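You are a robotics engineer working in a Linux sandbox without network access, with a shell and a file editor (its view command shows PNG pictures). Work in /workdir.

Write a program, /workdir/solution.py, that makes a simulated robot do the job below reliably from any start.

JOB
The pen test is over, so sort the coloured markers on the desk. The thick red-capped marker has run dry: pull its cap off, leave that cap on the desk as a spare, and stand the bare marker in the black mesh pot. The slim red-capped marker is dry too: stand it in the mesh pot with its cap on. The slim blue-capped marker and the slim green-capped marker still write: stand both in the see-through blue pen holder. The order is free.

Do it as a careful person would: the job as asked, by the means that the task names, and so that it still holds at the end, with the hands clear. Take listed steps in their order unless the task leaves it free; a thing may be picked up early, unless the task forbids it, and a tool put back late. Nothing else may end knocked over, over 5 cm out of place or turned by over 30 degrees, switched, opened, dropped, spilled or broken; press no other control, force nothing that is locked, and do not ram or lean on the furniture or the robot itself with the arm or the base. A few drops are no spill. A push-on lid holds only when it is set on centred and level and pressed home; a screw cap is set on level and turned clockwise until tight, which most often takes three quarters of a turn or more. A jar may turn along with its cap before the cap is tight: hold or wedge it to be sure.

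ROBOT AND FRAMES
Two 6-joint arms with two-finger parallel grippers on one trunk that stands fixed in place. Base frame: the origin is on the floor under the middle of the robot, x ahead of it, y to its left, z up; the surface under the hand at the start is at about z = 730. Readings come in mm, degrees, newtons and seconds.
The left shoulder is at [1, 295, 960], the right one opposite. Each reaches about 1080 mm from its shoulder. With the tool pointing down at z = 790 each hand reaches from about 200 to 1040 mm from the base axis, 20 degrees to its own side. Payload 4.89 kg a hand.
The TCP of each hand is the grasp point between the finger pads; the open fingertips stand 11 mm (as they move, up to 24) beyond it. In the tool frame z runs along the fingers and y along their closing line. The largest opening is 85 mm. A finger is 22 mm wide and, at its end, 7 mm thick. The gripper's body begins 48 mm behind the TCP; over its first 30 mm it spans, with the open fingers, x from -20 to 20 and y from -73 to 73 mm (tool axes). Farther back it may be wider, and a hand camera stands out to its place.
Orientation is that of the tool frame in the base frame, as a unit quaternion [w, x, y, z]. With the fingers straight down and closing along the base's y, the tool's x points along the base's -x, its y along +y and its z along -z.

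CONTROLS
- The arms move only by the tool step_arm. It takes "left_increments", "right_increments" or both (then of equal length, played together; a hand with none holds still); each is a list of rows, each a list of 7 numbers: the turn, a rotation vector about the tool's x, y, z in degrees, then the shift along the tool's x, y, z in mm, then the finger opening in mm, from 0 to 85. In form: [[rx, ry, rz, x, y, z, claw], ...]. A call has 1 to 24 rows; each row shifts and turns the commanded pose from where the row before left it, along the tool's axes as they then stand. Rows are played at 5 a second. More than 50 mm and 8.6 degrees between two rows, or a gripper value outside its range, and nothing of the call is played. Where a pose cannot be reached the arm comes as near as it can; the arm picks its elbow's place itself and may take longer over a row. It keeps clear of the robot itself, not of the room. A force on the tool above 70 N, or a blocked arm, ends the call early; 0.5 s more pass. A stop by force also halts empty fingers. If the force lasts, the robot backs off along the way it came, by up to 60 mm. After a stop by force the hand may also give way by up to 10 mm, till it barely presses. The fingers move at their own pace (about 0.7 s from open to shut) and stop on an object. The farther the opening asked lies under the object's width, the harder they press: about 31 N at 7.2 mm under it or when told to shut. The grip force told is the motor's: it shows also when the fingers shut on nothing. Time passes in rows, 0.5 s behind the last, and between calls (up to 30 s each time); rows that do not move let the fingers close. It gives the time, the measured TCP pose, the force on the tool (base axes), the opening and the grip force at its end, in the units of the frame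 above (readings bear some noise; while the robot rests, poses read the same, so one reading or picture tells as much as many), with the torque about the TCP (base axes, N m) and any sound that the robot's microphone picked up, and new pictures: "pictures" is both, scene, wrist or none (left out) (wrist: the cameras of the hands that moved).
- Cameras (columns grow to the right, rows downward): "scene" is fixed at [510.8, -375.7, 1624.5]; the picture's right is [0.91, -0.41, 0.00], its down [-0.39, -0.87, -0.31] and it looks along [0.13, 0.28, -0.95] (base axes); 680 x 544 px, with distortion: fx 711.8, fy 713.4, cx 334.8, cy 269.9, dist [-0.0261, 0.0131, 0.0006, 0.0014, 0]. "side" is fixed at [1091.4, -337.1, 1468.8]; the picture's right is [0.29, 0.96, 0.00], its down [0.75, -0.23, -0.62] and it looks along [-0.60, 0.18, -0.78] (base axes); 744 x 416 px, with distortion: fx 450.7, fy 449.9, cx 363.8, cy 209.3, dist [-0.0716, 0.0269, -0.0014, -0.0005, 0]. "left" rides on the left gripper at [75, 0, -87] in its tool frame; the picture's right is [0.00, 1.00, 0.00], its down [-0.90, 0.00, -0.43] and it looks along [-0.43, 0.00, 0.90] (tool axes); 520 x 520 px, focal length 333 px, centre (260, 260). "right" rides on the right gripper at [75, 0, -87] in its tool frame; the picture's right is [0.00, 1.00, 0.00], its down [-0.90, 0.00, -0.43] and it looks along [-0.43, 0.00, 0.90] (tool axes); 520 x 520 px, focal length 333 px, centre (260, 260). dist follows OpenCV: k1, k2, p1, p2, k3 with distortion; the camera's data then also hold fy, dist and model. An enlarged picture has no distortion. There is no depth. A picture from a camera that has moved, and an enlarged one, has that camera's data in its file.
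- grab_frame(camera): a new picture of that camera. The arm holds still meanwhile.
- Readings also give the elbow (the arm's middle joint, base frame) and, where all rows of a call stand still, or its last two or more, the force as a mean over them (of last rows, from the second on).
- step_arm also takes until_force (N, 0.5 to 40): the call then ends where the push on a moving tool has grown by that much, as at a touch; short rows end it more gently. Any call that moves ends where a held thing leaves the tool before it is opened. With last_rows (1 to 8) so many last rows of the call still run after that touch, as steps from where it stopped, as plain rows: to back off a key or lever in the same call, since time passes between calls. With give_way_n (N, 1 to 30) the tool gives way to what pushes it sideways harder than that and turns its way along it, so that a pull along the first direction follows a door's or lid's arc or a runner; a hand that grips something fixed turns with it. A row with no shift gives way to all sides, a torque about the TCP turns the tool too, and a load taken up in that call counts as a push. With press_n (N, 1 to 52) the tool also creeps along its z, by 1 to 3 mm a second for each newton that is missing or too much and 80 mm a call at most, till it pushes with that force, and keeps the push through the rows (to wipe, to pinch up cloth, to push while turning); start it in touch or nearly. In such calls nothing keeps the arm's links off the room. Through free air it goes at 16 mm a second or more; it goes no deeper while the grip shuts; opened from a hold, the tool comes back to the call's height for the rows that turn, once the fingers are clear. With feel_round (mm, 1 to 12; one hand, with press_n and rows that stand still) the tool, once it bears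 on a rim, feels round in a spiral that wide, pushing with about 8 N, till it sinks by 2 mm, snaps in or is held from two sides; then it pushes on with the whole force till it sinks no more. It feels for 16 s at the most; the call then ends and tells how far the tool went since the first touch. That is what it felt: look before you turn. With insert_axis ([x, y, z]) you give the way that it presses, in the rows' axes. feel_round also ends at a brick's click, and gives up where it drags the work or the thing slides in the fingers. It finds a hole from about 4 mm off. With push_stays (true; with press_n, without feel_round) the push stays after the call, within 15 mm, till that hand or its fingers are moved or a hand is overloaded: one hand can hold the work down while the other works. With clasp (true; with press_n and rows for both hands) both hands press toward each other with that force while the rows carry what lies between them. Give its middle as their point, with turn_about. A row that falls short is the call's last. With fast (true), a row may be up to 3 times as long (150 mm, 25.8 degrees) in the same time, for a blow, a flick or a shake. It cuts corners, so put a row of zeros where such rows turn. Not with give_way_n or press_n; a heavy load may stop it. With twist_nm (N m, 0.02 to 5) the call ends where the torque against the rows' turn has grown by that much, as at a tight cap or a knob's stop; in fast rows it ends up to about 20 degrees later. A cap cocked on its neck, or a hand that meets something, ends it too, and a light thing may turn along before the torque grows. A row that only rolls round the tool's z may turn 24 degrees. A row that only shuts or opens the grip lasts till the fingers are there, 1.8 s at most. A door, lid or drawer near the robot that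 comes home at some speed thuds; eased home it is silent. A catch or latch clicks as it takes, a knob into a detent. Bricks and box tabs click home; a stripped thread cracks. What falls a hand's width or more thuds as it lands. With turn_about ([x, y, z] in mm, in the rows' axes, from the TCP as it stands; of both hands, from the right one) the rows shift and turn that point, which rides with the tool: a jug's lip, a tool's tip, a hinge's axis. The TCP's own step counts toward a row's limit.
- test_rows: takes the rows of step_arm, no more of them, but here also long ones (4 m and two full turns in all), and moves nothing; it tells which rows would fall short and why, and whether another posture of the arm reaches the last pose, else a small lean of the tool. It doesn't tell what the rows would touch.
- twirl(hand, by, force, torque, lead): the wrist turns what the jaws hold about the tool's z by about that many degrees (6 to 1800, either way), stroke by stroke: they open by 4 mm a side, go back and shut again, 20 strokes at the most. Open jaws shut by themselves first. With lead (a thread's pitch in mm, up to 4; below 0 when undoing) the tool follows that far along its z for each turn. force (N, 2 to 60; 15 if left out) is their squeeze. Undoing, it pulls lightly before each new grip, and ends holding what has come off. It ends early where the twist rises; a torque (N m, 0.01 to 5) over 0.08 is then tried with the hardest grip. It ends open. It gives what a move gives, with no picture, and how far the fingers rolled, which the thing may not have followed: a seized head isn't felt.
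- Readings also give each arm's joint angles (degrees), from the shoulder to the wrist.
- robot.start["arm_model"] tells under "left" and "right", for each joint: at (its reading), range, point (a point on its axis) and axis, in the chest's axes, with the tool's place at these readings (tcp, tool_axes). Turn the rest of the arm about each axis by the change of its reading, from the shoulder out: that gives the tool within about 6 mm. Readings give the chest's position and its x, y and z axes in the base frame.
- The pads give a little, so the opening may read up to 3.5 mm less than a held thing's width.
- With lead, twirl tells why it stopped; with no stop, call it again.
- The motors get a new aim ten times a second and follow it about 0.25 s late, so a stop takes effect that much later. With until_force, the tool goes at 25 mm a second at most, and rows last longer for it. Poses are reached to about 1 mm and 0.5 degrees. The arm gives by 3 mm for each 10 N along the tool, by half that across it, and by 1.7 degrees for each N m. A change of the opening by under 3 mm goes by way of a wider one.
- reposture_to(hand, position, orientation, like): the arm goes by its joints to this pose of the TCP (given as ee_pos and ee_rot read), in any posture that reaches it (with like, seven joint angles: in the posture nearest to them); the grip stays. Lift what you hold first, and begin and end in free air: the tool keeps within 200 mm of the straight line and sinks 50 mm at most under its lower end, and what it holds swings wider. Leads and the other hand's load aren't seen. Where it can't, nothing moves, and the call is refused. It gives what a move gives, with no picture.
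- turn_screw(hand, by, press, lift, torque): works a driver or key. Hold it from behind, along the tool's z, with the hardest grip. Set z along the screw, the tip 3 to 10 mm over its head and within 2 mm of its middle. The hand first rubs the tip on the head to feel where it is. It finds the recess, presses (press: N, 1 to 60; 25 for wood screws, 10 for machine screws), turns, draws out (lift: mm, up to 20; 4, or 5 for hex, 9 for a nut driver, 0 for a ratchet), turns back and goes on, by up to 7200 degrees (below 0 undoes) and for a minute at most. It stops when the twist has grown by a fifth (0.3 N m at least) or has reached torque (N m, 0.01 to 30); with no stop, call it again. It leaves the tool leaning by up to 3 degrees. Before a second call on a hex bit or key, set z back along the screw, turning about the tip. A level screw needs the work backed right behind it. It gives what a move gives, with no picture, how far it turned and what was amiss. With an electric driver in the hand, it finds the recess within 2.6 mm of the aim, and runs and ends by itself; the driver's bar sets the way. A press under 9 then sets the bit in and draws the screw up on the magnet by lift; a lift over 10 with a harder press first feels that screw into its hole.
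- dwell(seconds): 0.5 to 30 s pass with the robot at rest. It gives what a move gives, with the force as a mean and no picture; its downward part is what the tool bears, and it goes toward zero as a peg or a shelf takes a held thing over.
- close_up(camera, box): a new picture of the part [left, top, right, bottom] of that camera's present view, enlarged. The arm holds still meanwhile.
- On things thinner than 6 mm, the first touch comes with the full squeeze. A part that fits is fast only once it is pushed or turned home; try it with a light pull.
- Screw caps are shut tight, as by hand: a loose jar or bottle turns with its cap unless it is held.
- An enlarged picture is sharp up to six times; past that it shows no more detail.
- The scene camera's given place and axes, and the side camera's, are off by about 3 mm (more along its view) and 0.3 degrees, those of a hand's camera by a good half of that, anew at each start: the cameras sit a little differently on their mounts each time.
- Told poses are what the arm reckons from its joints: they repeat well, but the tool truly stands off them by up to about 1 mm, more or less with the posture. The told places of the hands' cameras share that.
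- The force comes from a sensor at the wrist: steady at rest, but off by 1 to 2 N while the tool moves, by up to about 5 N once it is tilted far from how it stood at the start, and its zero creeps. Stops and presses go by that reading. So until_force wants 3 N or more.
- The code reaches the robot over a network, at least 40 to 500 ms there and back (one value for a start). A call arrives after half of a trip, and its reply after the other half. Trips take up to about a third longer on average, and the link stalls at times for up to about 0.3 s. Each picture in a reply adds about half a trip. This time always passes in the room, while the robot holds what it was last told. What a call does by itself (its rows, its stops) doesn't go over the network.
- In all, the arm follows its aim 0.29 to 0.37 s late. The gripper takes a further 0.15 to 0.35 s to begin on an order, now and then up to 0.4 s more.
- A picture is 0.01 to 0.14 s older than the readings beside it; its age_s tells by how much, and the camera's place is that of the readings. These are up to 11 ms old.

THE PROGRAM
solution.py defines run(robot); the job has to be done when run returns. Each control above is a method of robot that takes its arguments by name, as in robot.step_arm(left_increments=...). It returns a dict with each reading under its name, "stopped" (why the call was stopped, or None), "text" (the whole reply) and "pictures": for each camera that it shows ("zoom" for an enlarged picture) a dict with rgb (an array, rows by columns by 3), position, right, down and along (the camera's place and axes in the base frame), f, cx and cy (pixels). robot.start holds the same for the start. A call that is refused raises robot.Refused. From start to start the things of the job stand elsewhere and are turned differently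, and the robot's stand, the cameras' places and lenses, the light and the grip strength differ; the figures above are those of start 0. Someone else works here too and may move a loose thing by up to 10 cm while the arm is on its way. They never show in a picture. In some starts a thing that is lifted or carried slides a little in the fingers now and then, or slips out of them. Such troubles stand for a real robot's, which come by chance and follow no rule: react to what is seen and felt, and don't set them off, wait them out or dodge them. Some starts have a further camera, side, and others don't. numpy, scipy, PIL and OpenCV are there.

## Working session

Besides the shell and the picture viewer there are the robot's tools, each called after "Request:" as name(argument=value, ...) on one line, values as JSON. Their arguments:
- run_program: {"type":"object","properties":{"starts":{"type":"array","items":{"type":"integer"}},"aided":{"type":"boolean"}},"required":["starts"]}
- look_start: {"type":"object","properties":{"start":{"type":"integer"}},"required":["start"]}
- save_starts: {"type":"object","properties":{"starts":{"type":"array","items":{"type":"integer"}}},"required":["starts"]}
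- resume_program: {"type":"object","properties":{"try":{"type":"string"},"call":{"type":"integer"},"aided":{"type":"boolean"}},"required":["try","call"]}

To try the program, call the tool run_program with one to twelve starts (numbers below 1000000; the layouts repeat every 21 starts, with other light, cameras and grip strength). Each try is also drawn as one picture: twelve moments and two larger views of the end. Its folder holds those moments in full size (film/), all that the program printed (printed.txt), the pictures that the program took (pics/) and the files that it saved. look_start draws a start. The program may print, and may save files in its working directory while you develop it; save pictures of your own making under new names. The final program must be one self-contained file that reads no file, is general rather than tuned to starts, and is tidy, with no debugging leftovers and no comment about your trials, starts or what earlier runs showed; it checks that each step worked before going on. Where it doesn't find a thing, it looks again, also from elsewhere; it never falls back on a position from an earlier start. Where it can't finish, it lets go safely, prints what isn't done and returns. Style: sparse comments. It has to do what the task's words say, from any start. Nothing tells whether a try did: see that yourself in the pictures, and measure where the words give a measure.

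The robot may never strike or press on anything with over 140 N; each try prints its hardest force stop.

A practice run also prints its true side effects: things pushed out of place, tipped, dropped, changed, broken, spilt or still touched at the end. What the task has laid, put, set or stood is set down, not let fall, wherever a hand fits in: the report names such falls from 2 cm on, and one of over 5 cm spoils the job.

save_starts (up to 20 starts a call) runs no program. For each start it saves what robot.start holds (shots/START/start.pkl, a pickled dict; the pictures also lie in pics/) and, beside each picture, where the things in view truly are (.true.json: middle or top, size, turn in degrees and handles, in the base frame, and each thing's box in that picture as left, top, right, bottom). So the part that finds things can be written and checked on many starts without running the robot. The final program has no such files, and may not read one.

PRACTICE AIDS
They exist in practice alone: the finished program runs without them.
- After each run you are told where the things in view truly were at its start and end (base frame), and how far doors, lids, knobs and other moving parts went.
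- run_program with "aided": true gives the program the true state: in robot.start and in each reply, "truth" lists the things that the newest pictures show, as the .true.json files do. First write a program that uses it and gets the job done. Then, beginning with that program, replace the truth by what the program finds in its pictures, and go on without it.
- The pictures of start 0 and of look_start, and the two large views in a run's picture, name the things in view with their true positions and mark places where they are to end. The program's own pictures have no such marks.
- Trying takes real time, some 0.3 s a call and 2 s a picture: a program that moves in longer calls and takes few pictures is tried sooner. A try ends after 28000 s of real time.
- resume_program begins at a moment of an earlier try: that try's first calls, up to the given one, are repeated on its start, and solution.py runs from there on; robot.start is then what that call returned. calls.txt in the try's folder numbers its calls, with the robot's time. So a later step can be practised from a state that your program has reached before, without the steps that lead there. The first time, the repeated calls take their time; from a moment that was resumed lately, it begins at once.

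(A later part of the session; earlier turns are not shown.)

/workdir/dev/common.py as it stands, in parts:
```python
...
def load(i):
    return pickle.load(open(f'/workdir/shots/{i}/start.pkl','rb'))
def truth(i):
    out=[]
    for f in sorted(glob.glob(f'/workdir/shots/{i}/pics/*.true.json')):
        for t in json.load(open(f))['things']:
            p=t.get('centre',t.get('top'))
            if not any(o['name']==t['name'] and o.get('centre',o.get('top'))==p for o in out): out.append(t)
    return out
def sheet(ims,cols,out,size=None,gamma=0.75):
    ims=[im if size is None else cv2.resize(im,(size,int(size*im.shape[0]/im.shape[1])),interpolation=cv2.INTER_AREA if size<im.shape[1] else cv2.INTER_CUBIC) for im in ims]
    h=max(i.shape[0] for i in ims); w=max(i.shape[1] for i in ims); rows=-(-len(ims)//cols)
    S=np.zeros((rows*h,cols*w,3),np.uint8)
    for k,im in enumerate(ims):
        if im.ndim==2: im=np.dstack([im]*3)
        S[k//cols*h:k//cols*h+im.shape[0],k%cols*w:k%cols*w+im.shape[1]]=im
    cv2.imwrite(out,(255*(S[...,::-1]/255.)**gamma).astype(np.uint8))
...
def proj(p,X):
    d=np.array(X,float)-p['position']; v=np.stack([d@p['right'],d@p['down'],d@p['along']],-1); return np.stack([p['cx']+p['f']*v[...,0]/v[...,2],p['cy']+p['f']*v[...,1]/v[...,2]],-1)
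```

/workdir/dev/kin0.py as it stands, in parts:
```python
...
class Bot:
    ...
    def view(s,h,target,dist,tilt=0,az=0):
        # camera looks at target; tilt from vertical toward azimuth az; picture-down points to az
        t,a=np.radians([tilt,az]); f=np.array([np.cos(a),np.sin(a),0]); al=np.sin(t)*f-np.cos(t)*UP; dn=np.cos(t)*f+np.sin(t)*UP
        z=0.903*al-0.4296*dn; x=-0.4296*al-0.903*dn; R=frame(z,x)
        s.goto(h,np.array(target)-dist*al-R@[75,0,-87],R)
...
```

View /workdir/dev/a.png

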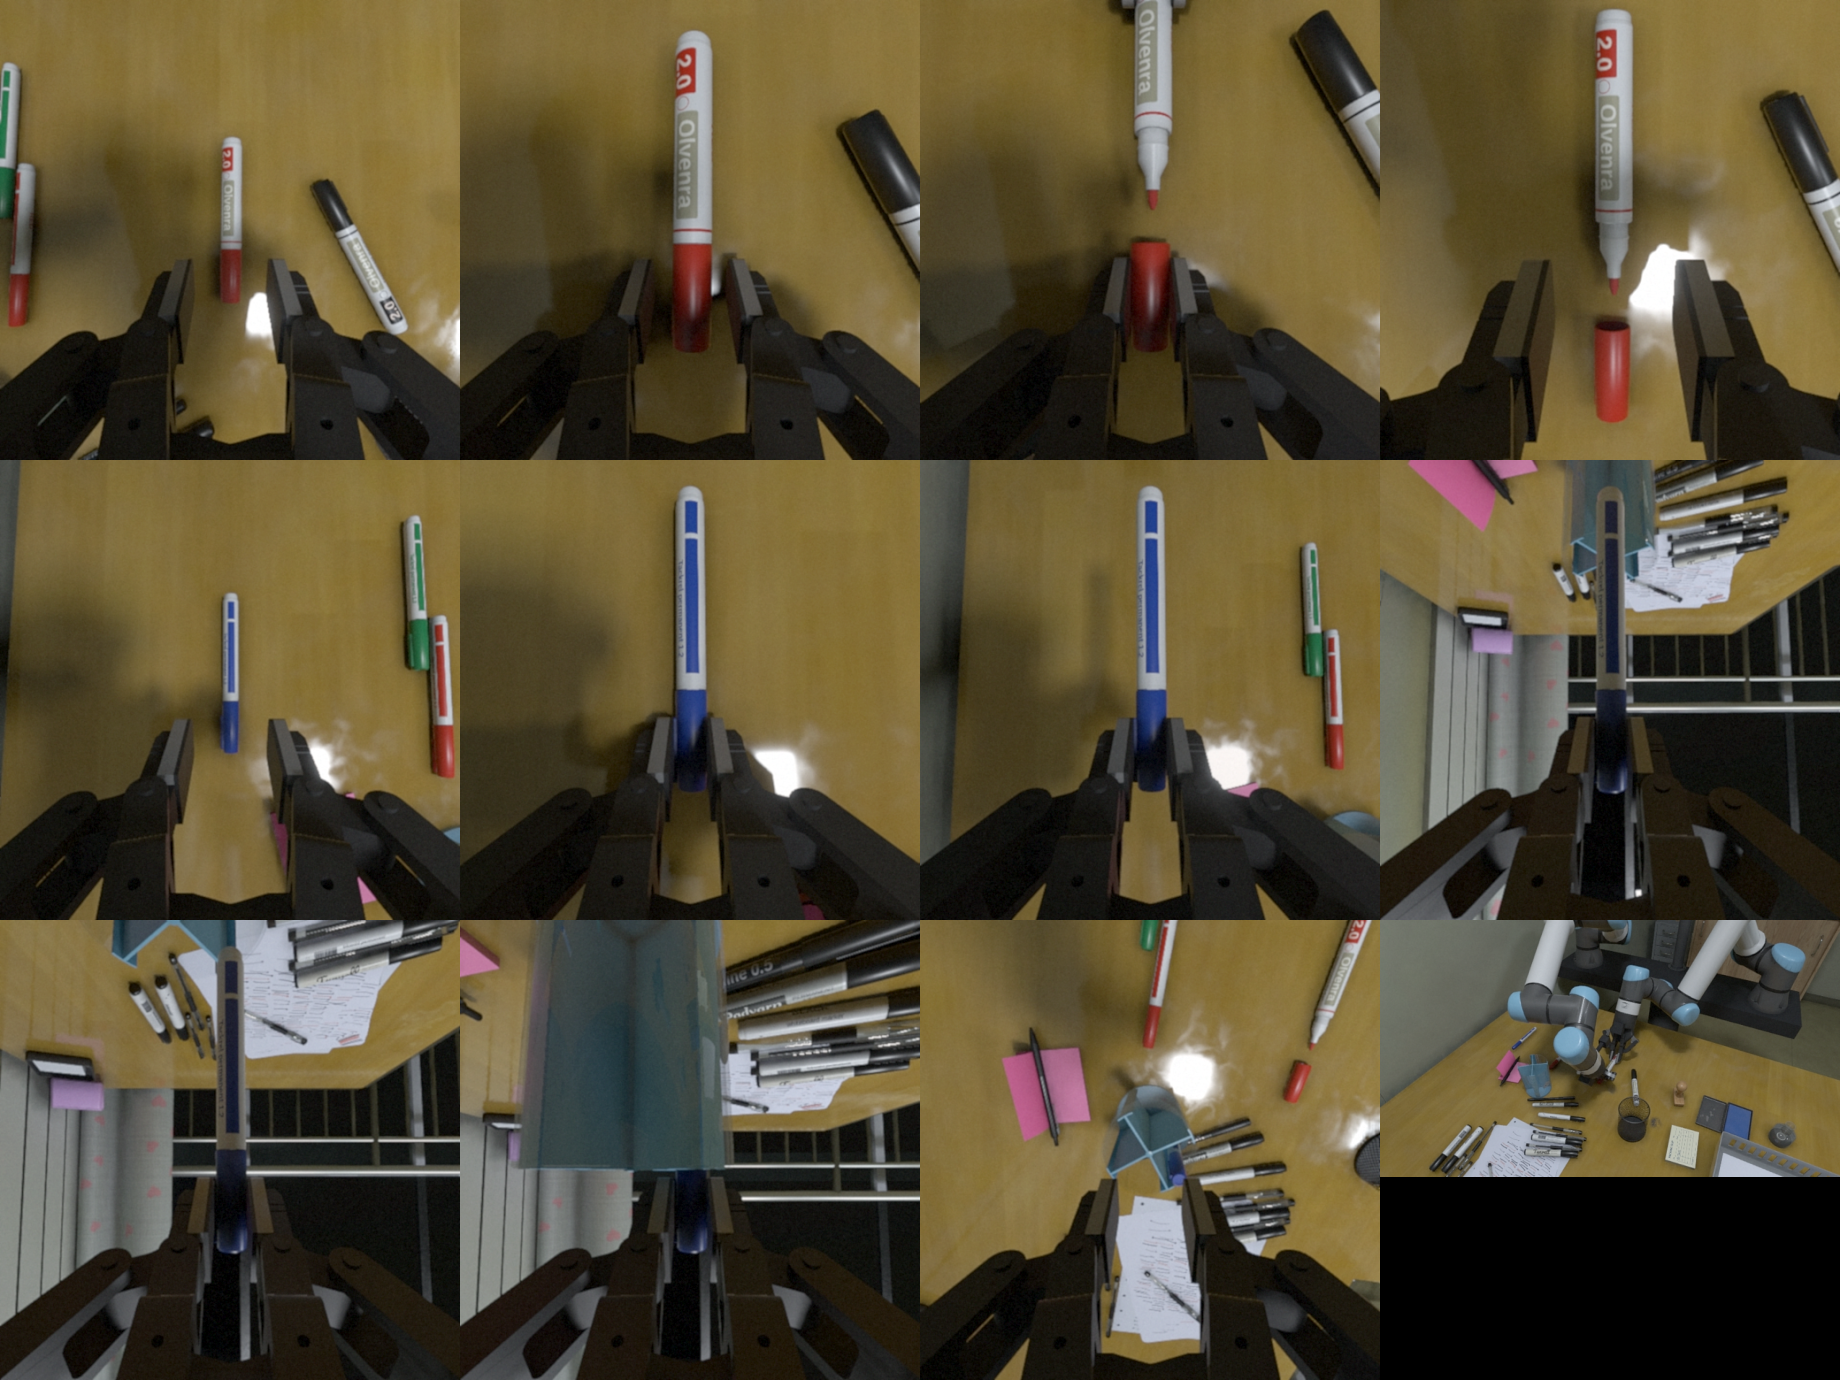

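```bash
cd /workdir; cat > dev/t2.py <<'E'
import sys; sys.path.insert(0,'dev')
from common import *
from collections import defaultdict
S=defaultdict(list)
for i in range(40):
    s=load(i); T=truth(i); g=lambda n:np.array([t.get('centre',t.get('top')) for t in T if t['name']==n][0])
    d=g('desk top'); o=d-[720,71,730]
    pts=dict(red=g('red ink permanent marker')+[52,-1,0],sred=g('red ink slim permanent marker')+[51,-1,0],green=g('green ink slim permanent marker')+[51,-1,0],blue=g('blue ink slim permanent marker')+[51,-1,0],
      holder=g('pen holder')+[0,0,50],stamp=o+[690,220,791],stampb=o+[712,228,755],pink=o+[832,-285,735],paper=o+[960,-100,731],desk1=o+[600,-300,730],desk2=o+[560,-100,730])
    try: pts['pot']=g('reject pot')
    except: pass
    for c,p in s['pictures'].items():
        im=p['rgb'].astype(np.float32); hsv=cv2.cvtColor(im/255,cv2.COLOR_RGB2HSV)
        m=(hsv[...,0]>22)&(hsv[...,0]<65)&(hsv[...,1]>.45)&(hsv[...,2]>.15); dk=np.median(im[m],0)
        S['desk_'+('w' if c in('left','right') else 's')].append([*dk,*cv2.cvtColor((dk/255)[None,None],cv2.COLOR_RGB2HSV)[0,0]*[1,100,100]])
        if c not in('scene',): continue
        for n,P in pts.items():
            u,v=proj(p,P).astype(int)
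            if 3<u<im.shape[1]-3 and 3<v<im.shape[0]-3:
                col=np.median(im[v-1:v+2,u-1:u+2].reshape(-1,3),0); h=cv2.cvtColor((col/255)[None,None],cv2.COLOR_RGB2HSV)[0,0]*[1,100,100]
                if h[0]>300 and n!='pink': h[0]-=360
                S[n].append([*col,*h,h[0]-S['desk_s'][-1][3]])
for n,v in S.items():
    v=np.array(v); print(n.ljust(7),len(v),' | '.join('%d %d %d'%tuple(np.percentile(v[:,k],[0 if 'desk_' in n else 10,50,100 if 'desk_' in n else 90])) for k in range(v.shape[1])))
E
python3 dev/t2.py
python3 -c "
import sys; sys.path.insert(0,'dev')
from common import *
sheet([load(i)['pictures']['right']['rgb'] for i in range(21,36)],5,'dev/a.png',330,1)"
```

```text
desk_s  80 72 86 113 | 59 71 92 | 21 29 39 | 38 43 50 | 57 66 74 | 28 33 44
red     40 86 111 133 | 25 38 69 | 17 30 67 | 0 4 8 | 46 73 82 | 34 43 52 | -44 -39 -33
sred    40 84 108 130 | 24 41 61 | 16 32 58 | 1 4 15 | 51 67 82 | 33 42 51 | -43 -39 -24
green   40 17 26 39 | 52 64 80 | 26 39 55 | 120 140 146 | 47 60 70 | 20 25 31 | 75 96 101
blue    40 16 30 56 | 29 44 63 | 57 91 108 | 224 226 229 | 45 66 78 | 23 35 42 | 177 184 187
holder  40 21 30 63 | 36 48 96 | 39 56 117 | 185 196 201 | 38 46 52 | 15 21 45 | 142 151 156
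stamp   38 52 99 119 | 54 81 104 | 41 61 92 | 30 34 201 | 16 43 53 | 21 39 50 | -12 -10 156
stampb  38 58 102 115 | 54 83 96 | 35 57 79 | 31 35 194 | 16 44 58 | 24 40 46 | -11 -9 149
pink    40 123 137 154 | 65 76 86 | 89 104 118 | 324 331 340 | 42 45 48 | 48 53 60 | 278 286 298
paper   38 73 87 119 | 64 80 119 | 34 61 109 | 39 44 78 | 9 29 48 | 28 34 47 | -1 1 32
desk1   40 81 88 99 | 65 73 85 | 25 30 37 | 40 44 47 | 59 65 69 | 32 34 39 | 0 0 1
desk2   40 76 86 98 | 63 70 79 | 24 31 36 | 40 43 47 | 57 65 69 | 30 33 38 | -1 0 1
pot     39 26 44 58 | 27 47 63 | 25 45 67 | 59 198 214 | 3 10 16 | 10 18 26 | 17 153 170
desk_w  80 73 93 133 | 57 76 110 | 23 32 51 | 38 43 47 | 58 65 73 | 28 36 52
```

View /workdir/dev/a.png

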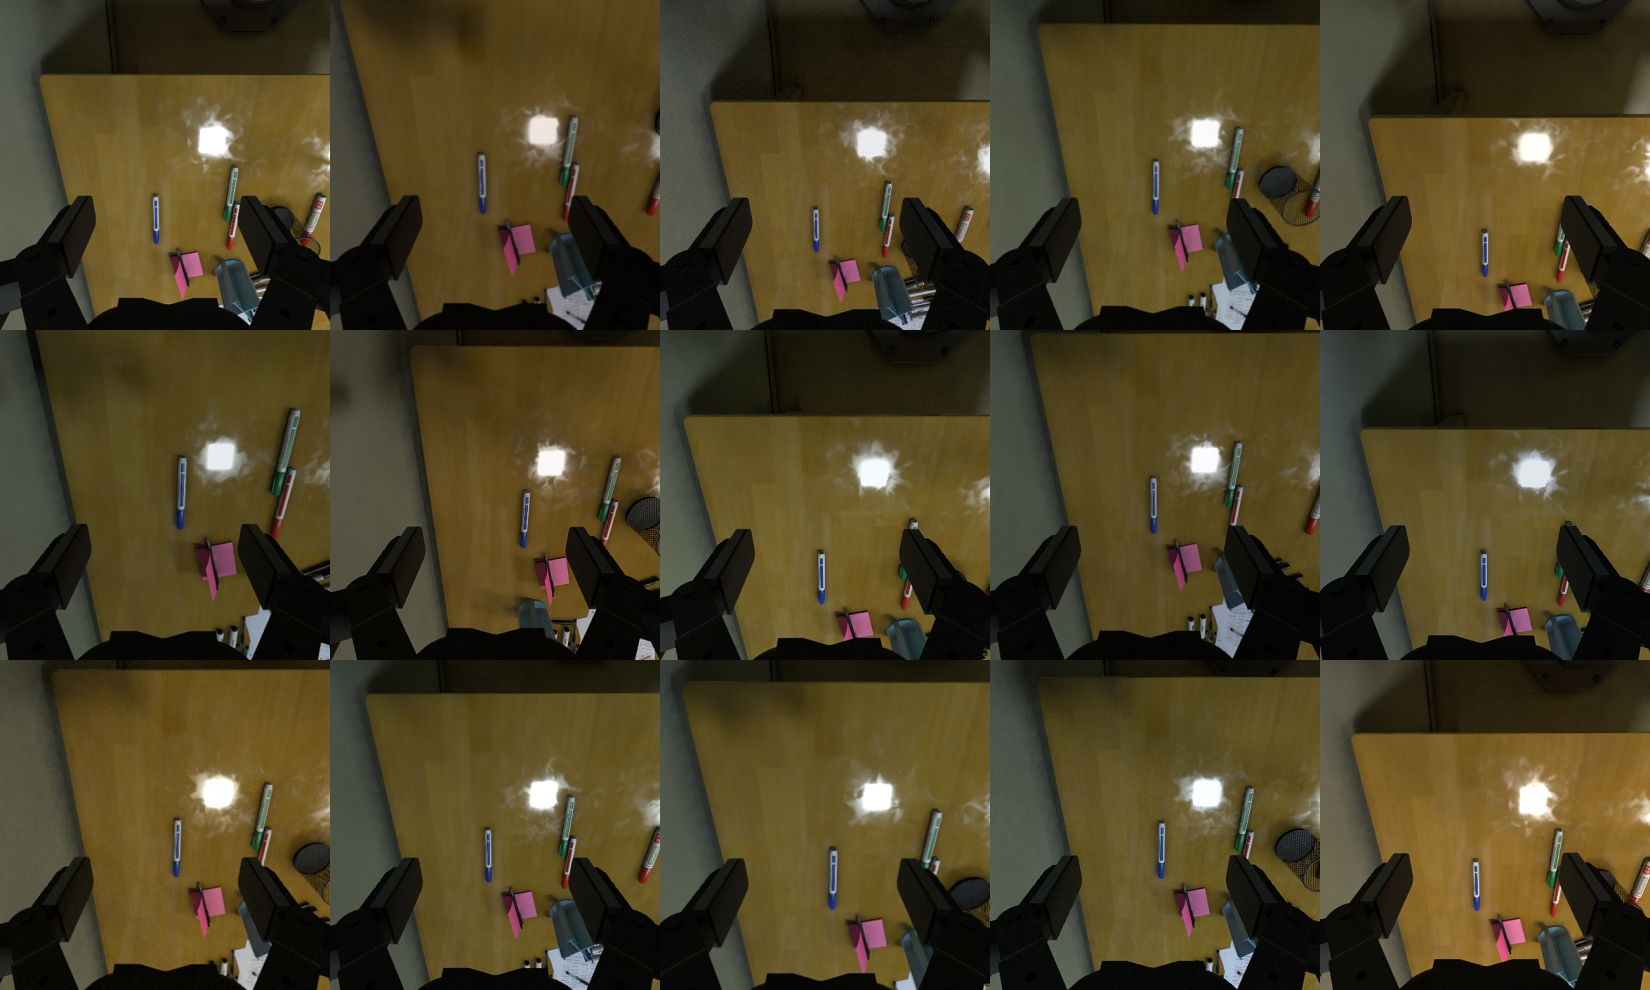

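```bash
cd /workdir; mkdir -p src; cat > src/a_geom.py <<'E'
"""Sorts the markers on the desk into the mesh pot and the blue pen holder.

Each round surveys the desk and takes one step: pull the cap off, stand a marker in its
container, or first shift a hemmed-in marker to a free spot. Units: mm, degrees, N.
"""
from collections import namedtuple
from functools import cached_property

import cv2
import numpy as np
from scipy import ndimage
from scipy.spatial.transform import Rotation

UP = np.array([0.0, 0.0, 1.0])
DESK = 730.0
FLOOR = DESK + 4
RIM = {"pot": DESK + 98, "holder": DESK + 109}
POT_RADIUS, HOLDER_RADIUS, COMPARTMENT = 38.5, 45.0, 25.0
CAMERA = np.array([75.0, 0.0, -87.0])

# `tip` is where the coloured part begins, measured from the butt.
Kind = namedtuple("Kind", "title colour radius length tip home")
KINDS = {
    "thick": Kind("thick red marker", "red", 8.5, 138.5, 94.5, None),
    "bare": Kind("bare thick marker", "red", 8.5, 129.0, 121.0, "pot"),
    "cap": Kind("spare cap", "red", 8.5, 44.0, 0.0, None),
    "red": Kind("slim red marker", "red", 6.5, 136.0, 93.0, "pot"),
    "green": Kind("slim green marker", "green", 6.5, 136.0, 93.0, "holder"),
    "blue": Kind("slim blue marker", "blue", 6.5, 136.0, 93.0, "holder"),
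}
Rod = namedtuple("Rod", "name butt axis error", defaults=[0.0])
Cup = namedtuple("Cup", "centre turn error")


class Trouble(Exception):
    """A step did not go as planned."""


def unit(v):
    v = np.asarray(v, float)
    return v / (np.linalg.norm(v, axis=-1, keepdims=True) + 1e-12)


def norm(v):
    return np.sqrt(np.sum(np.square(v), axis=-1))


def dot(a, b):
    return np.sum(a * b, axis=-1)


def ramp(v, low, high):
    return np.clip((v - low) / (high - low), 0, 1)


def cos_sin(degrees):
    angle = np.radians(degrees)[..., None]
    return np.cos(angle), np.sin(angle)


def heading(degrees):
    cos, sin = cos_sin(degrees)
    return np.concatenate([cos, sin, 0 * cos], -1)


def bearing(v):
    return np.degrees(np.arctan2(v[..., 1], v[..., 0]))


def at_height(xy, z):
    xy = np.asarray(xy, float)[..., :2]
    return np.concatenate([xy, np.full_like(xy[..., :1], z)], -1)


def frame(z, x):
    """Axes with the given z and with x as near to the given x as can be."""
    z, x = np.broadcast_arrays(unit(z), unit(x))
    y = unit(np.cross(z, x))
    return np.stack([np.cross(y, z), y, z], -1)


def turn_between(a, b):
    return Rotation.from_matrix(np.swapaxes(a, -1, -2) @ b).as_rotvec(degrees=True)


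def grid(*axes):
    return np.stack(np.meshgrid(*axes, indexing="ij"), -1).reshape(-1, len(axes)).astype(float)


def ring(radius, count):
    return radius * heading(np.arange(count) * 360 / count)


def climb(score, starts, steps, rounds):
    """Hill climb from several starts with shrinking steps; gives the ends, best first."""
    moves = grid(*[[0, -1, 1]] * len(steps)) * steps
    rows = np.arange(len(starts))
    for k in range(rounds):
        tries = starts[:, None] + moves * 0.7 ** k
        values = score(tries.reshape(-1, len(steps))).reshape(len(starts), -1)
        starts, best = tries[rows, values.argmax(1)], values.max(1)
    order = np.argsort(-best)
    return starts[order], best[order]


def peaks(places, values, count, apart):
    """The best places that lie some way apart."""
    chosen, values = [], values.copy()
    while len(chosen) < count and np.isfinite(values.max()):
        chosen.append(places[values.argmax()])
        values[norm(places[:, :2] - chosen[-1][:2]) < apart] = -np.inf
    return np.array(chosen)


# Shapes are chains of balls: rows of x, y, z, radius.

def chain(a, b, radius, count):
    a, b = np.asarray(a, float), np.asarray(b, float)
    centres = a[..., None, :] + np.linspace(0, 1, count)[:, None] * (b - a)[..., None, :]
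    return np.concatenate([centres, np.full_like(centres[..., :1], radius)], -1)


def rod_balls(rod):
    kind = KINDS[rod.name]
    ends = [rod.butt + s * rod.axis for s in (kind.radius - 2, kind.length - kind.radius + 2)]
    return chain(*ends, kind.radius, 16)


def fingertip(gap):
    """How far the fingertips stand beyond the TCP at this opening."""
    return np.sqrt(57.5 ** 2 - (gap / 2 - 5.7) ** 2) - 33


FINGER_BALLS = 30


def gripper_balls(gap):
    """The gripper in the tool frame, the fingers first."""
    tip, half = fingertip(gap), gap / 2
    pivot, knuckle = (half + 20, tip - 46), (56.5 + 0.075 * gap, -64 - 0.27 * gap)
    pads = [chain((x, half + 4, tip - 3), (x, half + 4, tip - 31), 4, 5) for x in (-8, 0, 8)]
    links = [chain((0, half + 8, tip - 11), (0, half + 9, tip - 34), 5.5, 4),
             chain((0, 42, -80), (0, 30, -86), 12, 2),
             chain((0, 16, -70), (0, 16, -85), 22, 2),
             chain((-44, 8, -89), (-44, 8, -110), 14, 2)]
    for x in (-1, 1):
        links += [chain((7 * x, *pivot), (7 * x, *knuckle), 7.5, 6),
                  chain((7 * x, half + 7, tip - 41), (13 * x, 13, -70), 7.5, 5)]
    sides = [np.concatenate(part) * (1, y, 1, 1) for part in (pads, links) for y in (-1, 1)]
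    collar = np.column_stack([at_height(ring(28, 8), -104), np.full(8, 12)])
    return np.concatenate(sides + [collar, chain((0, 0, -125), (0, 0, -265), 41, 7),
                                   [(52, 0, -114, 10), (81, 0, -98, 26)]])


def placed(balls, position, axes):
    centres = position[..., None, :] + balls[:, :3] @ np.swapaxes(axes, -1, -2)
    return np.concatenate([centres, np.broadcast_to(balls[:, 3:], centres[..., :1].shape)], -1)


def gap_between(balls, others):
    """For each set of balls, the least distance to the other balls."""
    a, b = balls[..., :3], others[:, :3]
    squares = dot(a, a)[..., None] + dot(b, b) - 2 * a @ b.T
    return (np.sqrt(np.maximum(squares, 0)) - others[:, 3] - balls[..., 3:]).min((-1, -2))


class Linkage:
    """Kinematics of one arm, elbow up. The right arm mirrors the left."""

    UPPER, FORE, ASIDE, WRIST, TOOL = 425.0, 392.0, 134.0, 100.0, 242.0
    LOW = np.array([-120, -60, 18, -50, 24, -166])
    HIGH = np.array([120, 100, 152, 250, 150, 166])

    def __init__(self, start, name):
        self.mirror = np.array([1.0, 1.0 if name == "left" else -1.0, 1.0])
        self.base = np.add(start["chest position"], start["arm_model"][name]["point"][0])

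    def joints(self, position, axes):
        """Joint angles for tool poses; NaN where a pose is out of reach."""
        x, z = axes[..., 0] * self.mirror, axes[..., 2] * self.mirror
        centre = (position - self.base) * self.mirror - self.TOOL * z
        with np.errstate(invalid="ignore"):
            out = np.sqrt(dot(centre[..., :2], centre[..., :2]) - self.ASIDE ** 2)
            swing = bearing(centre) + np.degrees(np.arctan2(self.ASIDE, out))
            ahead, aside = heading(swing), heading(swing + 90)
            pitch = np.arctan2(-dot(z, ahead), -z[..., 2])
            link = np.cos(pitch)[..., None] * ahead - np.sin(pitch)[..., None] * UP
            u, v = out - self.WRIST * np.cos(pitch), centre[..., 2] + self.WRIST * np.sin(pitch)
            elbow = np.arccos((u * u + v * v - self.UPPER ** 2 - self.FORE ** 2)
                              / (2 * self.UPPER * self.FORE))
            lift = np.arctan2(u, v) - np.arctan2(self.FORE * np.sin(elbow),
                                                 self.UPPER + self.FORE * np.cos(elbow))
            angles = [-np.radians(swing), lift, elbow, lift + elbow - pitch,
                      np.arccos(-dot(z, aside)),
                      np.arctan2(dot(x, np.cross(z, link)), -dot(x, link))]
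        return np.degrees(np.stack(angles, -1))

    def slack(self, joints):
        """Degrees to the nearest end of the working range; negative where out of it."""
        return np.nan_to_num(np.minimum(joints - self.LOW, self.HIGH - joints).min(-1), nan=-99)

    def forward(self, joints):
        """Tool position, tool axes and the balls of the arm's links."""
        swing, lift, bend, wrist, side, roll = np.moveaxis(joints, -1, 0)
        ahead, aside = heading(-swing) * self.mirror, heading(90 - swing) * self.mirror

        def pitched(angle):
            cos, sin = cos_sin(angle)
            return sin * ahead + cos * UP

        elbow = self.base + self.UPPER * pitched(lift) - 7 * aside
        first = elbow + self.FORE * pitched(lift + bend)
        second = first - (self.ASIDE - 7) * aside
        link = pitched(lift + bend - wrist + 90)
        centre = second + self.WRIST * link
        cos, sin = cos_sin(side)
        z = -sin * pitched(lift + bend - wrist) - cos * aside
        cos, sin = cos_sin(roll)
        x = -cos * link + sin * np.cross(z, link) * self.mirror[1]
        balls = [chain(self.base - 138 * aside, elbow - 131 * aside, 66, 7),
                 chain(elbow - 65 * aside, elbow, 66, 2), chain(elbow, first, 50, 9)[..., 1:, :],
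                 chain(first + 15 * aside, second, 48, 5),
                 chain(second - 18 * link, centre - 25 * link, 48, 3)]
        return centre + self.TOOL * z, frame(z, x), np.concatenate(balls, -2)

E
cat > src/b_see.py <<'E'

class View:
    """One picture with its colours scaled so that the desk always looks the same."""

    WOOD = np.array([100, 82, 34], np.float32)

    def __init__(self, picture, on_hand, robot_balls, gain=None):
        self.picture, self.on_hand = picture, on_hand
        self.origin = np.asarray(picture["position"], float)
        self.axes = np.column_stack([picture[k] for k in ("right", "down", "along")])
        raw = picture["rgb"].astype(np.float32)
        hue, saturation, value = cv2.split(cv2.cvtColor(raw / 255, cv2.COLOR_RGB2HSV))
        wood = (hue > 25) & (hue < 62) & (saturation > 0.45) & (value > 0.16)
        if wood.mean() > 0.04:
            gain = self.WOOD / np.median(raw[wood], 0)
        self.gain = np.ones(3, np.float32) if gain is None else gain
        self.glare = ramp(raw.min(2), 205, 235)
        self.rgb = cv2.GaussianBlur(raw * self.gain, (0, 0), 0.6)
        self.rgb[self.outline(robot_balls)] = np.nan
        self.r, self.g, self.b = cv2.split(self.rgb)

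    def pixels(self, points):
        p = self.picture
        local = ((points - self.origin) @ self.axes).astype(np.float32)
        depth = np.maximum(local[..., 2], 1)
        x, y = np.clip(local[..., 0] / depth, -9, 9), np.clip(local[..., 1] / depth, -9, 9)
        if p.get("dist") is not None:
            k1, k2, p1, p2, k3 = map(float, p["dist"])
            rr = np.minimum(x * x + y * y, 1.5)
            scale = 1 + rr * (k1 + rr * (k2 + rr * k3))
            x, y = (x * scale + 2 * p1 * x * y + p2 * (rr + 2 * x * x),
                    y * scale + 2 * p2 * x * y + p1 * (rr + 2 * y * y))
        return p["f"] * x + p["cx"] - 0.5, p.get("fy", p["f"]) * y + p["cy"] - 0.5

    def outline(self, balls):
        """Mask of the pixels that these balls cover."""
        mask = np.zeros(self.glare.shape, np.uint8)
        balls = balls[(balls[:, :3] - self.origin) @ self.axes[:, 2] > balls[:, 3] + 5]
        sight = unit(balls[:, :3] - self.origin)
        rims = balls[:, None, :3] + balls[:, None, 3:] * (
            ring(1, 12) @ np.swapaxes(frame(sight, self.axes[:, 0]), 1, 2))
        for polygon in np.stack(self.pixels(rims), -1):
            cv2.fillConvexPoly(mask, np.round(polygon).astype(np.int32), 1)
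        return mask > 0

    def sample(self, image, points):
        """Values of the image where the points appear; NaN where they cannot be seen."""
        count = points.size // 3
        maps = [np.resize(m.astype(np.float32), (count // 1024 + 1, 1024))
                for m in self.pixels(points)]
        values = cv2.remap(image, *maps, cv2.INTER_LINEAR, borderValue=(np.nan,) * 4)
        return values.reshape(-1, *image.shape[2:])[:count].reshape(
            points.shape[:-1] + image.shape[2:])

    def error(self, point):
        """Roughly how far off a place measured in this view may be."""
        sight = point - self.origin
        slant = norm(sight) / max(abs(sight[2]), 1)
        return slant * (1 + 0.004 * norm(sight) if self.on_hand else 2.5 + 0.005 * norm(sight))

    @cached_property
    def red(self):
        return ramp((self.r - np.maximum(self.g, 1.3 * self.b)) / (self.r + 8), 0.22, 0.5)

    @cached_property
    def green(self):
        return ramp((self.g - np.maximum(self.r, self.b)) / (self.g + 8), -0.02, 0.22)

    @cached_property
    def blue(self):
        return ramp((self.b - np.maximum(self.r, 1.15 * self.g)) / (self.b + 8), 0.05, 0.3)

    @cached_property
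    def teal(self):
        cool = ramp((np.minimum(self.g, self.b) - self.r) / (self.g + 8), -0.02, 0.14)
        return cool * (1 - self.blue) * (1 - self.green)

    @cached_property
    def white(self):
        neutral = ramp(self.b / (self.r + 8), 0.48, 0.8) * ramp(self.r / (self.b + 8), 0.55, 0.7)
        return neutral * ramp(self.rgb.min(2), 40, 80) * (1 - self.glare)

    @cached_property
    def dark(self):
        neutral = ramp((self.b + 6) / (self.r + 6), 0.55, 0.75) * (1 - self.blue)
        return neutral * ramp((self.r + 6) / (self.g + 6), 0.68, 0.8) * ramp(self.r, 130, 90)

    @cached_property
    def wood(self):
        r, g, b = cv2.split(cv2.blur(self.rgb, (3, 3)))
        total = r + g + b + 10
        return (ramp((g - b) / total, 0.13, 0.16) * ramp(abs((r - g) / total - 0.08), 0.06, 0.04)
                * ramp(total, 55, 75))


def seen_mean(values):
    """Mean of what is seen along the last axis, lowered where little is seen."""
    seen = np.isfinite(values)
    return np.where(seen, values, 0).sum(-1) / np.maximum(seen.sum(-1), 0.6 * values.shape[-1])


AREA_X, AREA_Y, CELL = np.arange(280, 1180, 3.0), np.arange(-720, 480, 3.0), 3.0
AREA = at_height(grid(AREA_X, AREA_Y), 0).reshape(len(AREA_X), len(AREA_Y), 3)


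def seeds(view, image, height, size, level, limit):
    """Places at this height where the image is high over a patch of this size."""
    flat = view.sample(image, AREA + height * UP)
    seen = np.isfinite(flat).astype(np.float32)
    box = (int(size / CELL) | 1,) * 2
    patch = cv2.blur(np.nan_to_num(flat), box) / np.maximum(cv2.blur(seen, box), 0.6)
    places = AREA[patch > level][:, :2]
    return places[::len(places) // limit + 1]


def strip(view, butt, axis, spots):
    """Points on a rod as the camera faces it; spots are (along, across) pairs."""
    across = unit(np.cross(axis, butt - view.origin))
    return butt[:, None] + spots[:, :1] * axis[:, None] + spots[:, 1:] * across[:, None]


def rod_score(view, name, butt, axis, margin=1.3):
    """How well the picture shows this kind of rod at these poses: about 0.9 at best."""
    kind = KINDS[name]
    colour = getattr(view, kind.colour)
    inner, outer = kind.radius - margin, kind.radius + margin

    def mean(image, *parts):
        spots = np.concatenate([grid(*part) for part in parts])
        return seen_mean(view.sample(image, strip(view, butt, axis, spots)))

    if name == "bare":
        barrel = np.linspace(3, 92, 10)
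        body = mean(view.white, (barrel, [-inner, inner]), ([margin], [-4, 0, 4]),
                    ([99, 104, 110], [-3, 3]))
        around = mean(view.white, (barrel, [-outer, outer]), ([-margin], [-4, 0, 4]),
                      ([101, 107, 113], [-9, 9]), ([134, 138], [0]))
        nib = mean(colour, ([122, 124, 126], [0])) - mean(colour, ([123, 127], [-6, 6]), ([135], [0]))
        return (body - around) * (0.55 + 0.45 * ramp(nib, 0, 0.6))
    cap = np.linspace(kind.tip + 4, kind.length - 12, 4)
    ends = [kind.tip + margin, kind.length - 2 * margin]
    inside = mean(colour, (cap, [-inner, inner]), (ends, [-3, 3]))
    outside = mean(colour, (cap, [-outer, outer]), ([kind.tip - margin, kind.length + margin], [-3, 3]))
    if name == "cap":
        return inside - outside
    barrel = np.linspace(4, kind.tip - 3, 8)
    either = np.maximum(view.white, colour)
    body = mean(either, (barrel, [-inner, inner]), ([margin], [-3, 3]))
    around = mean(either, (barrel, [-outer, outer]), ([-margin], [-3, 3]))
    plain = mean(view.white, ([3, kind.tip - 3, kind.tip - 8], [-3, 3]))
    return np.maximum(inside - outside, 0) * (0.35 + 0.3 * plain + 0.35 * (body - around))


def find_lying(view, name, count=3):
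    """Rods of this kind lying on the desk, as (score, rod), best first."""
    kind = KINDS[name]
    height = DESK + kind.radius
    if name == "bare":
        pivot, places = 122.0, seeds(view, view.red, height, 3, 0.15, 900)
    else:
        pivot = (kind.tip + kind.length) / 2
        places = seeds(view, getattr(view, kind.colour), height, 9, 0.55, 700)
    if not len(places):
        return []

    def pose(params):
        axis = heading(params[:, 2])
        return at_height(params, height) - pivot * axis, axis

    turns = np.arange(0, 360, 4.0 if name == "bare" else 8.0)
    tries = np.column_stack([np.repeat(places, len(turns), 0), np.tile(turns, len(places))])
    starts = peaks(tries, rod_score(view, name, *pose(tries), margin=2.8), count, 25)
    starts = np.concatenate([starts, starts + (0, 0, 180)]) if name != "bare" else starts
    starts, _ = climb(lambda p: rod_score(view, name, *pose(p), margin=2.5), starts, (2, 2, 3), 4)
    best, scores = climb(lambda p: rod_score(view, name, *pose(p)), starts, (1, 1, 1), 6)
    return [(score, Rod(name, butt, axis, view.error(butt + pivot * axis)))
            for score, butt, axis in zip(scores, *pose(best))]


def pot_score(view, params):
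    """The dark rim against its surroundings, above a dark floor."""
    centre = at_height(params, RIM["pot"] - 1.5)[:, None]
    inner, rim, outer = (view.sample(view.r, centre + ring(POT_RADIUS + d, 36)) for d in (-4, 0, 4))
    edge = (0.75 * np.clip((outer - rim) / (outer + 10), -0.2, 0.5)
            + 0.25 * np.clip((inner - rim) / (inner + 10), -0.2, 0.5))
    floor = np.concatenate([ring(14, 5), ring(30, 10)]) + (FLOOR - RIM["pot"]) * UP
    return 2 * seen_mean(edge) * ramp(seen_mean(view.sample(view.dark, centre + floor)), 0.2, 0.7)


def find_pot(view):
    places = seeds(view, view.dark, FLOOR, 50, 0.5, 10 ** 6)
    places = places[view.sample(view.r, at_height(places, RIM["pot"])) >= 0] if len(places) else places
    if not len(places):
        return 0.0, None
    starts = peaks(places, pot_score(view, places), 4, 8)
    best, scores = climb(lambda p: pot_score(view, p), starts, (1.5, 1.5), 6)
    centre = at_height(best[0], RIM["pot"])
    return scores[0], Cup(centre, 0.0, view.error(centre))


def holder_score(view, params, width=2.4):
    """The pale top edges of the four dividers, above a teal body."""
    centre = at_height(params, RIM["holder"] - 0.5)[:, None]
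    along = heading(params[:, 2:] + (0, 90, 180, 270))[:, :, None]
    across = width * np.cross(UP, along)
    edges = centre[:, None] + np.arange(6, 40, 5.0)[:, None] * along
    pale = view.b + view.g - view.r
    left, top, right = (view.sample(pale, edges + side * across) for side in (-1, 0, 1))
    ridge = (top - 0.75 * np.maximum(left, right) - 0.25 * np.minimum(left, right)) / (top + 40)
    ridge = np.clip(4 * ridge, -0.3, 1).reshape(len(params), -1)
    body = np.concatenate([ring(18, 6) - 100 * UP, ring(8, 3) - 60 * UP, ring(4, 3) - 20 * UP])
    return seen_mean(ridge) * ramp(seen_mean(view.sample(view.teal, centre + body)), 0.15, 0.6)


def find_holder(view):
    places = seeds(view, view.teal, DESK + 60, 20, 0.55, 10 ** 6)
    if not len(places):
        return 0.0, None
    hubs = view.sample(view.teal, at_height(places, 0)[:, None] + np.outer([FLOOR, 815, 836], UP))
    places = places[np.argsort(-seen_mean(hubs))[:700]]
    turns = np.arange(0, 90, 6.0)
    tries = np.column_stack([np.repeat(places, len(turns), 0), np.tile(turns, len(places))])
    starts = peaks(tries, holder_score(view, tries, 3.5), 6, 5)
    best, scores = climb(lambda p: holder_score(view, p), starts, (1.2, 1.2, 2.5), 7)
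    centre = at_height(best[0], RIM["holder"])
    return scores[0], Cup(centre, best[0, 2] % 90, view.error(centre))

E
cat > dev/t3.py <<'E'
import sys,time; sys.path.insert(0,'dev')
from common import *
exec(open('src/a_geom.py').read()+open('src/b_see.py').read())
def robot_balls(s):
    out=[]
    for h in('left','right'):
        L=Linkage(s,h); q=np.delete(s[h+'_joint angles'],2); p,R,b=L.forward(q)
        assert norm(p-s[h+'_ee_pos'])<3 and abs(L.joints(p,R)-q).max()<1e-3
        out+=[b,placed(gripper_balls(s[h+'_finger_gap']),p,R)]
    return np.concatenate(out)
NAMES=dict(thick='red ink permanent marker',red='red ink slim permanent marker',green='green ink slim permanent marker',blue='blue ink slim permanent marker')
if __name__=='__main__':
  from collections import defaultdict
  res=defaultdict(list); tm=defaultdict(float)
  for i in range(int(sys.argv[1]),int(sys.argv[2])):
    s=load(i); T=truth(i); rb=robot_balls(s)
    def g(*n):
        t=[t for t in T if t['name'] in n]; return (np.array(t[0].get('centre',t[0].get('top'))),t[0]['yaw'])
    for c,p in s['pictures'].items():
        v=View(p,c in('left','right'),rb); cc='w' if v.on_hand else c
        for n in sys.argv[3].split(','):
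            t0=time.time()
            if n in NAMES or n=='bare':
                f=find_lying(v,n); tm[n]+=time.time()-t0
                if not f: continue
                sc,r=f[0]; P,yaw=g(NAMES.get(n,NAMES['thick'])); a=heading(np.array(yaw+90.)); b=P-(64.5 if n=='thick' else 63.5)*a
                e=norm(r.butt+115*r.axis-b-115*a); ang=(bearing(r.axis)-yaw-90+180)%360-180; er=r.error
            else:
                sc,r=(find_pot if n=='pot' else find_holder)(v); tm[n]+=time.time()-t0
                if r is None: continue
                P,yaw=g('reject pot','mesh pen pot') if n=='pot' else g('pen holder'); e=norm((r.centre-P)[:2]); ang=0 if n=='pot' else (r.turn-yaw-37+45)%90-45; er=r.error
            res[n,cc].append((sc,e,ang,i,er))
  for k in sorted(res):
    r=np.array(res[k]); ok=(r[:,1]<20)&(abs(r[:,2])<15); g=r[ok]; b=r[~ok]; b=b[np.argsort(-b[:,0])][:4]
    print(k,'ok',ok.sum(),'/',len(r),end=' ')
    if ok.any(): print('score',np.percentile(g[:,0],[0,10,50,100]).round(2),'err',np.percentile(g[:,1],[50,100]).round(1),'rel %.1f'%(g[:,1]/g[:,4]).max(),'ang',np.percentile(g[:,2],[0,50,100]).round(1),end=' ')
    print('bad',[(int(x[3]),round(float(x[0]),2),int(x[1])) for x in b])
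  print(dict(tm))
E
time python3 dev/t3.py 0 40 thick,red,green,blue,pot,holder
```

```text
('blue', 'scene') ok 40 / 40 score [0.57 0.72 0.8  0.9 ] err [ 5.  10.7] rel 1.3 ang [-1.3 -0.4  0.3] bad []
('blue', 'side') ok 40 / 40 score [0.46 0.49 0.58 0.71] err [ 4.7 11.4] rel 1.2 ang [-1.2 -0.4  1.2] bad []
('blue', 'w') ok 40 / 73 score [0.52 0.63 0.71 0.85] err [ 4.3 10.3] rel 2.3 ang [-1.2 -0.6 -0.1] bad [(21, 0.28, 758), (13, 0.28, 758), (2, 0.28, 763), (0, 0.26, 757)]
('green', 'scene') ok 40 / 40 score [0.38 0.44 0.5  0.59] err [ 4.3 11.5] rel 1.6 ang [-1.7  0.5  1.5] bad []
('green', 'side') ok 40 / 40 score [0.28 0.31 0.39 0.68] err [ 4.7 12.7] rel 1.2 ang [-2.3  0.2  1.8] bad []
('green', 'w') ok 52 / 67 score [0.24 0.35 0.44 0.86] err [ 4.5 10.9] rel 2.5 ang [-5.9  1.1  2.1] bad [(39, 0.3, 3), (20, 0.27, 17), (23, 0.25, 23), (27, 0.24, 8)]
('holder', 'scene') ok 40 / 40 score [0.21 0.3  0.55 0.98] err [4.5 9.7] rel 1.3 ang [-0.3  0.1  0.8] bad []
('holder', 'side') ok 27 / 40 score [0.06 0.15 0.41 0.74] err [2.9 6.5] rel 0.8 ang [0.1 0.6 2.1] bad [(20, 0.38, 48), (15, 0.35, 221), (22, 0.35, 46), (30, 0.34, 171)]
('holder', 'w') ok 16 / 73 score [0.17 0.23 0.36 0.58] err [ 4.3 19.2] rel 3.8 ang [-7.4  1.5  3.1] bad [(19, 0.46, 41), (27, 0.21, 43), (7, 0.2, 56), (13, 0.18, 54)]
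('pot', 'scene') ok 40 / 40 score [0.42 0.5  0.67 0.8 ] err [ 4.2 11.8] rel 1.5 ang [0. 0. 0.] bad []
('pot', 'side') ok 40 / 40 score [0.21 0.32 0.44 0.69] err [2.2 6.9] rel 0.7 ang [0. 0. 0.] bad []
('pot', 'w') ok 35 / 79 score [0.24 0.46 0.63 0.84] err [3.7 7.7] rel 2.1 ang [0. 0. 0.] bad [(35, 0.42, 439), (9, 0.36, 468), (10, 0.35, 428), (28, 0.33, 460)]
('red', 'scene') ok 39 / 40 score [0.38 0.48 0.57 0.75] err [ 4.8 10.2] rel 1.4 ang [-1.8 -0.9 -0.1] bad [(0, 0.49, 180)]
('red', 'side') ok 34 / 40 score [0.3  0.31 0.36 0.56] err [ 3.7 11.6] rel 1.0 ang [-2.8 -0.7  0.3] bad [(3, 0.29, 184), (31, 0.28, 185), (36, 0.27, 182), (35, 0.23, 178)]
('red', 'w') ok 58 / 80 score [0.31 0.38 0.49 0.75] err [ 5.3 12.1] rel 2.4 ang [-3.9 -0.7  1.4] bad [(31, 0.5, 178), (7, 0.45, 177), (32, 0.43, 183), (13, 0.42, 180)]
('thick', 'scene') ok 25 / 40 score [0.52 0.57 0.64 0.83] err [ 5. 11.] rel 1.5 ang [-0.9 -0.2  0.6] bad [(18, 0.59, 180), (20, 0.58, 182), (29, 0.56, 176), (5, 0.56, 178)]
('thick', 'side') ok 18 / 40 score [0.33 0.34 0.38 0.66] err [ 5.2 12.5] rel 1.3 ang [-1.   0.   1.2] bad [(28, 0.52, 175), (0, 0.48, 180), (9, 0.48, 179), (34, 0.46, 180)]
('thick', 'w') ok 46 / 80 score [0.3  0.36 0.72 0.88] err [ 5.3 14.3] rel 3.5 ang [-5.2  0.4  1.2] bad [(19, 0.55, 181), (38, 0.55, 177), (12, 0.54, 180), (10, 0.53, 178)]
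{'thick': 13.661544799804688, 'red': 9.560678958892822, 'green': 8.626673221588135, 'blue': 14.236070156097412, 'pot': 14.015958070755005, 'holder': 10.642896175384521}
real	1m17.638s
user	1m16.021s
sys	0m3.400s
```

```bash
cd /workdir; cat > dev/t4.py <<'E'
import sys; sys.path.insert(0,'dev')
from t3 import *
rows=[]
for i,c in [(18,'scene'),(20,'scene'),(19,'left'),(12,'left'),(5,'left'),(7,'left')]:
    s=load(i); T=truth(i); v=View(s['pictures'][c],c!='scene',robot_balls(s)); row=[]
    for n in('thick','red','green'):
        t=[t for t in T if t['name']==NAMES[n]][0]; a=heading(np.array(t['yaw']+90.)); b=np.array(t['centre'])-(64.5 if n=='thick' else 63.5)*a
        G=grid(np.arange(-20,20,1/3),np.arange(-15,155,1/3))[:,::-1]
        P=strip(v,b[None],a[None],G)[0].reshape(120,510,3)
        im=np.nan_to_num(v.sample(v.rgb,P))*1.4
        f=np.nan_to_num(np.dstack([v.sample(getattr(v,KINDS[n].colour),P),v.sample(v.white,P),v.sample(v.white,P)]))*255
        both=np.clip(np.vstack([im,f]),0,255).astype(np.uint8).copy(); k=KINDS[n]
        for y0 in(60,180):
            for s_ in(0,k.tip,k.length):
                for t_ in(-k.radius,k.radius): cv2.circle(both,(int((s_+15)*3),int(y0+t_*3)),1,(255,255,0),-1)
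        row.append(both)
    rows+=row
sheet(rows,3,'dev/a.png',gamma=1)
E
python3 dev/t4.py
```

```text
(no output)
```

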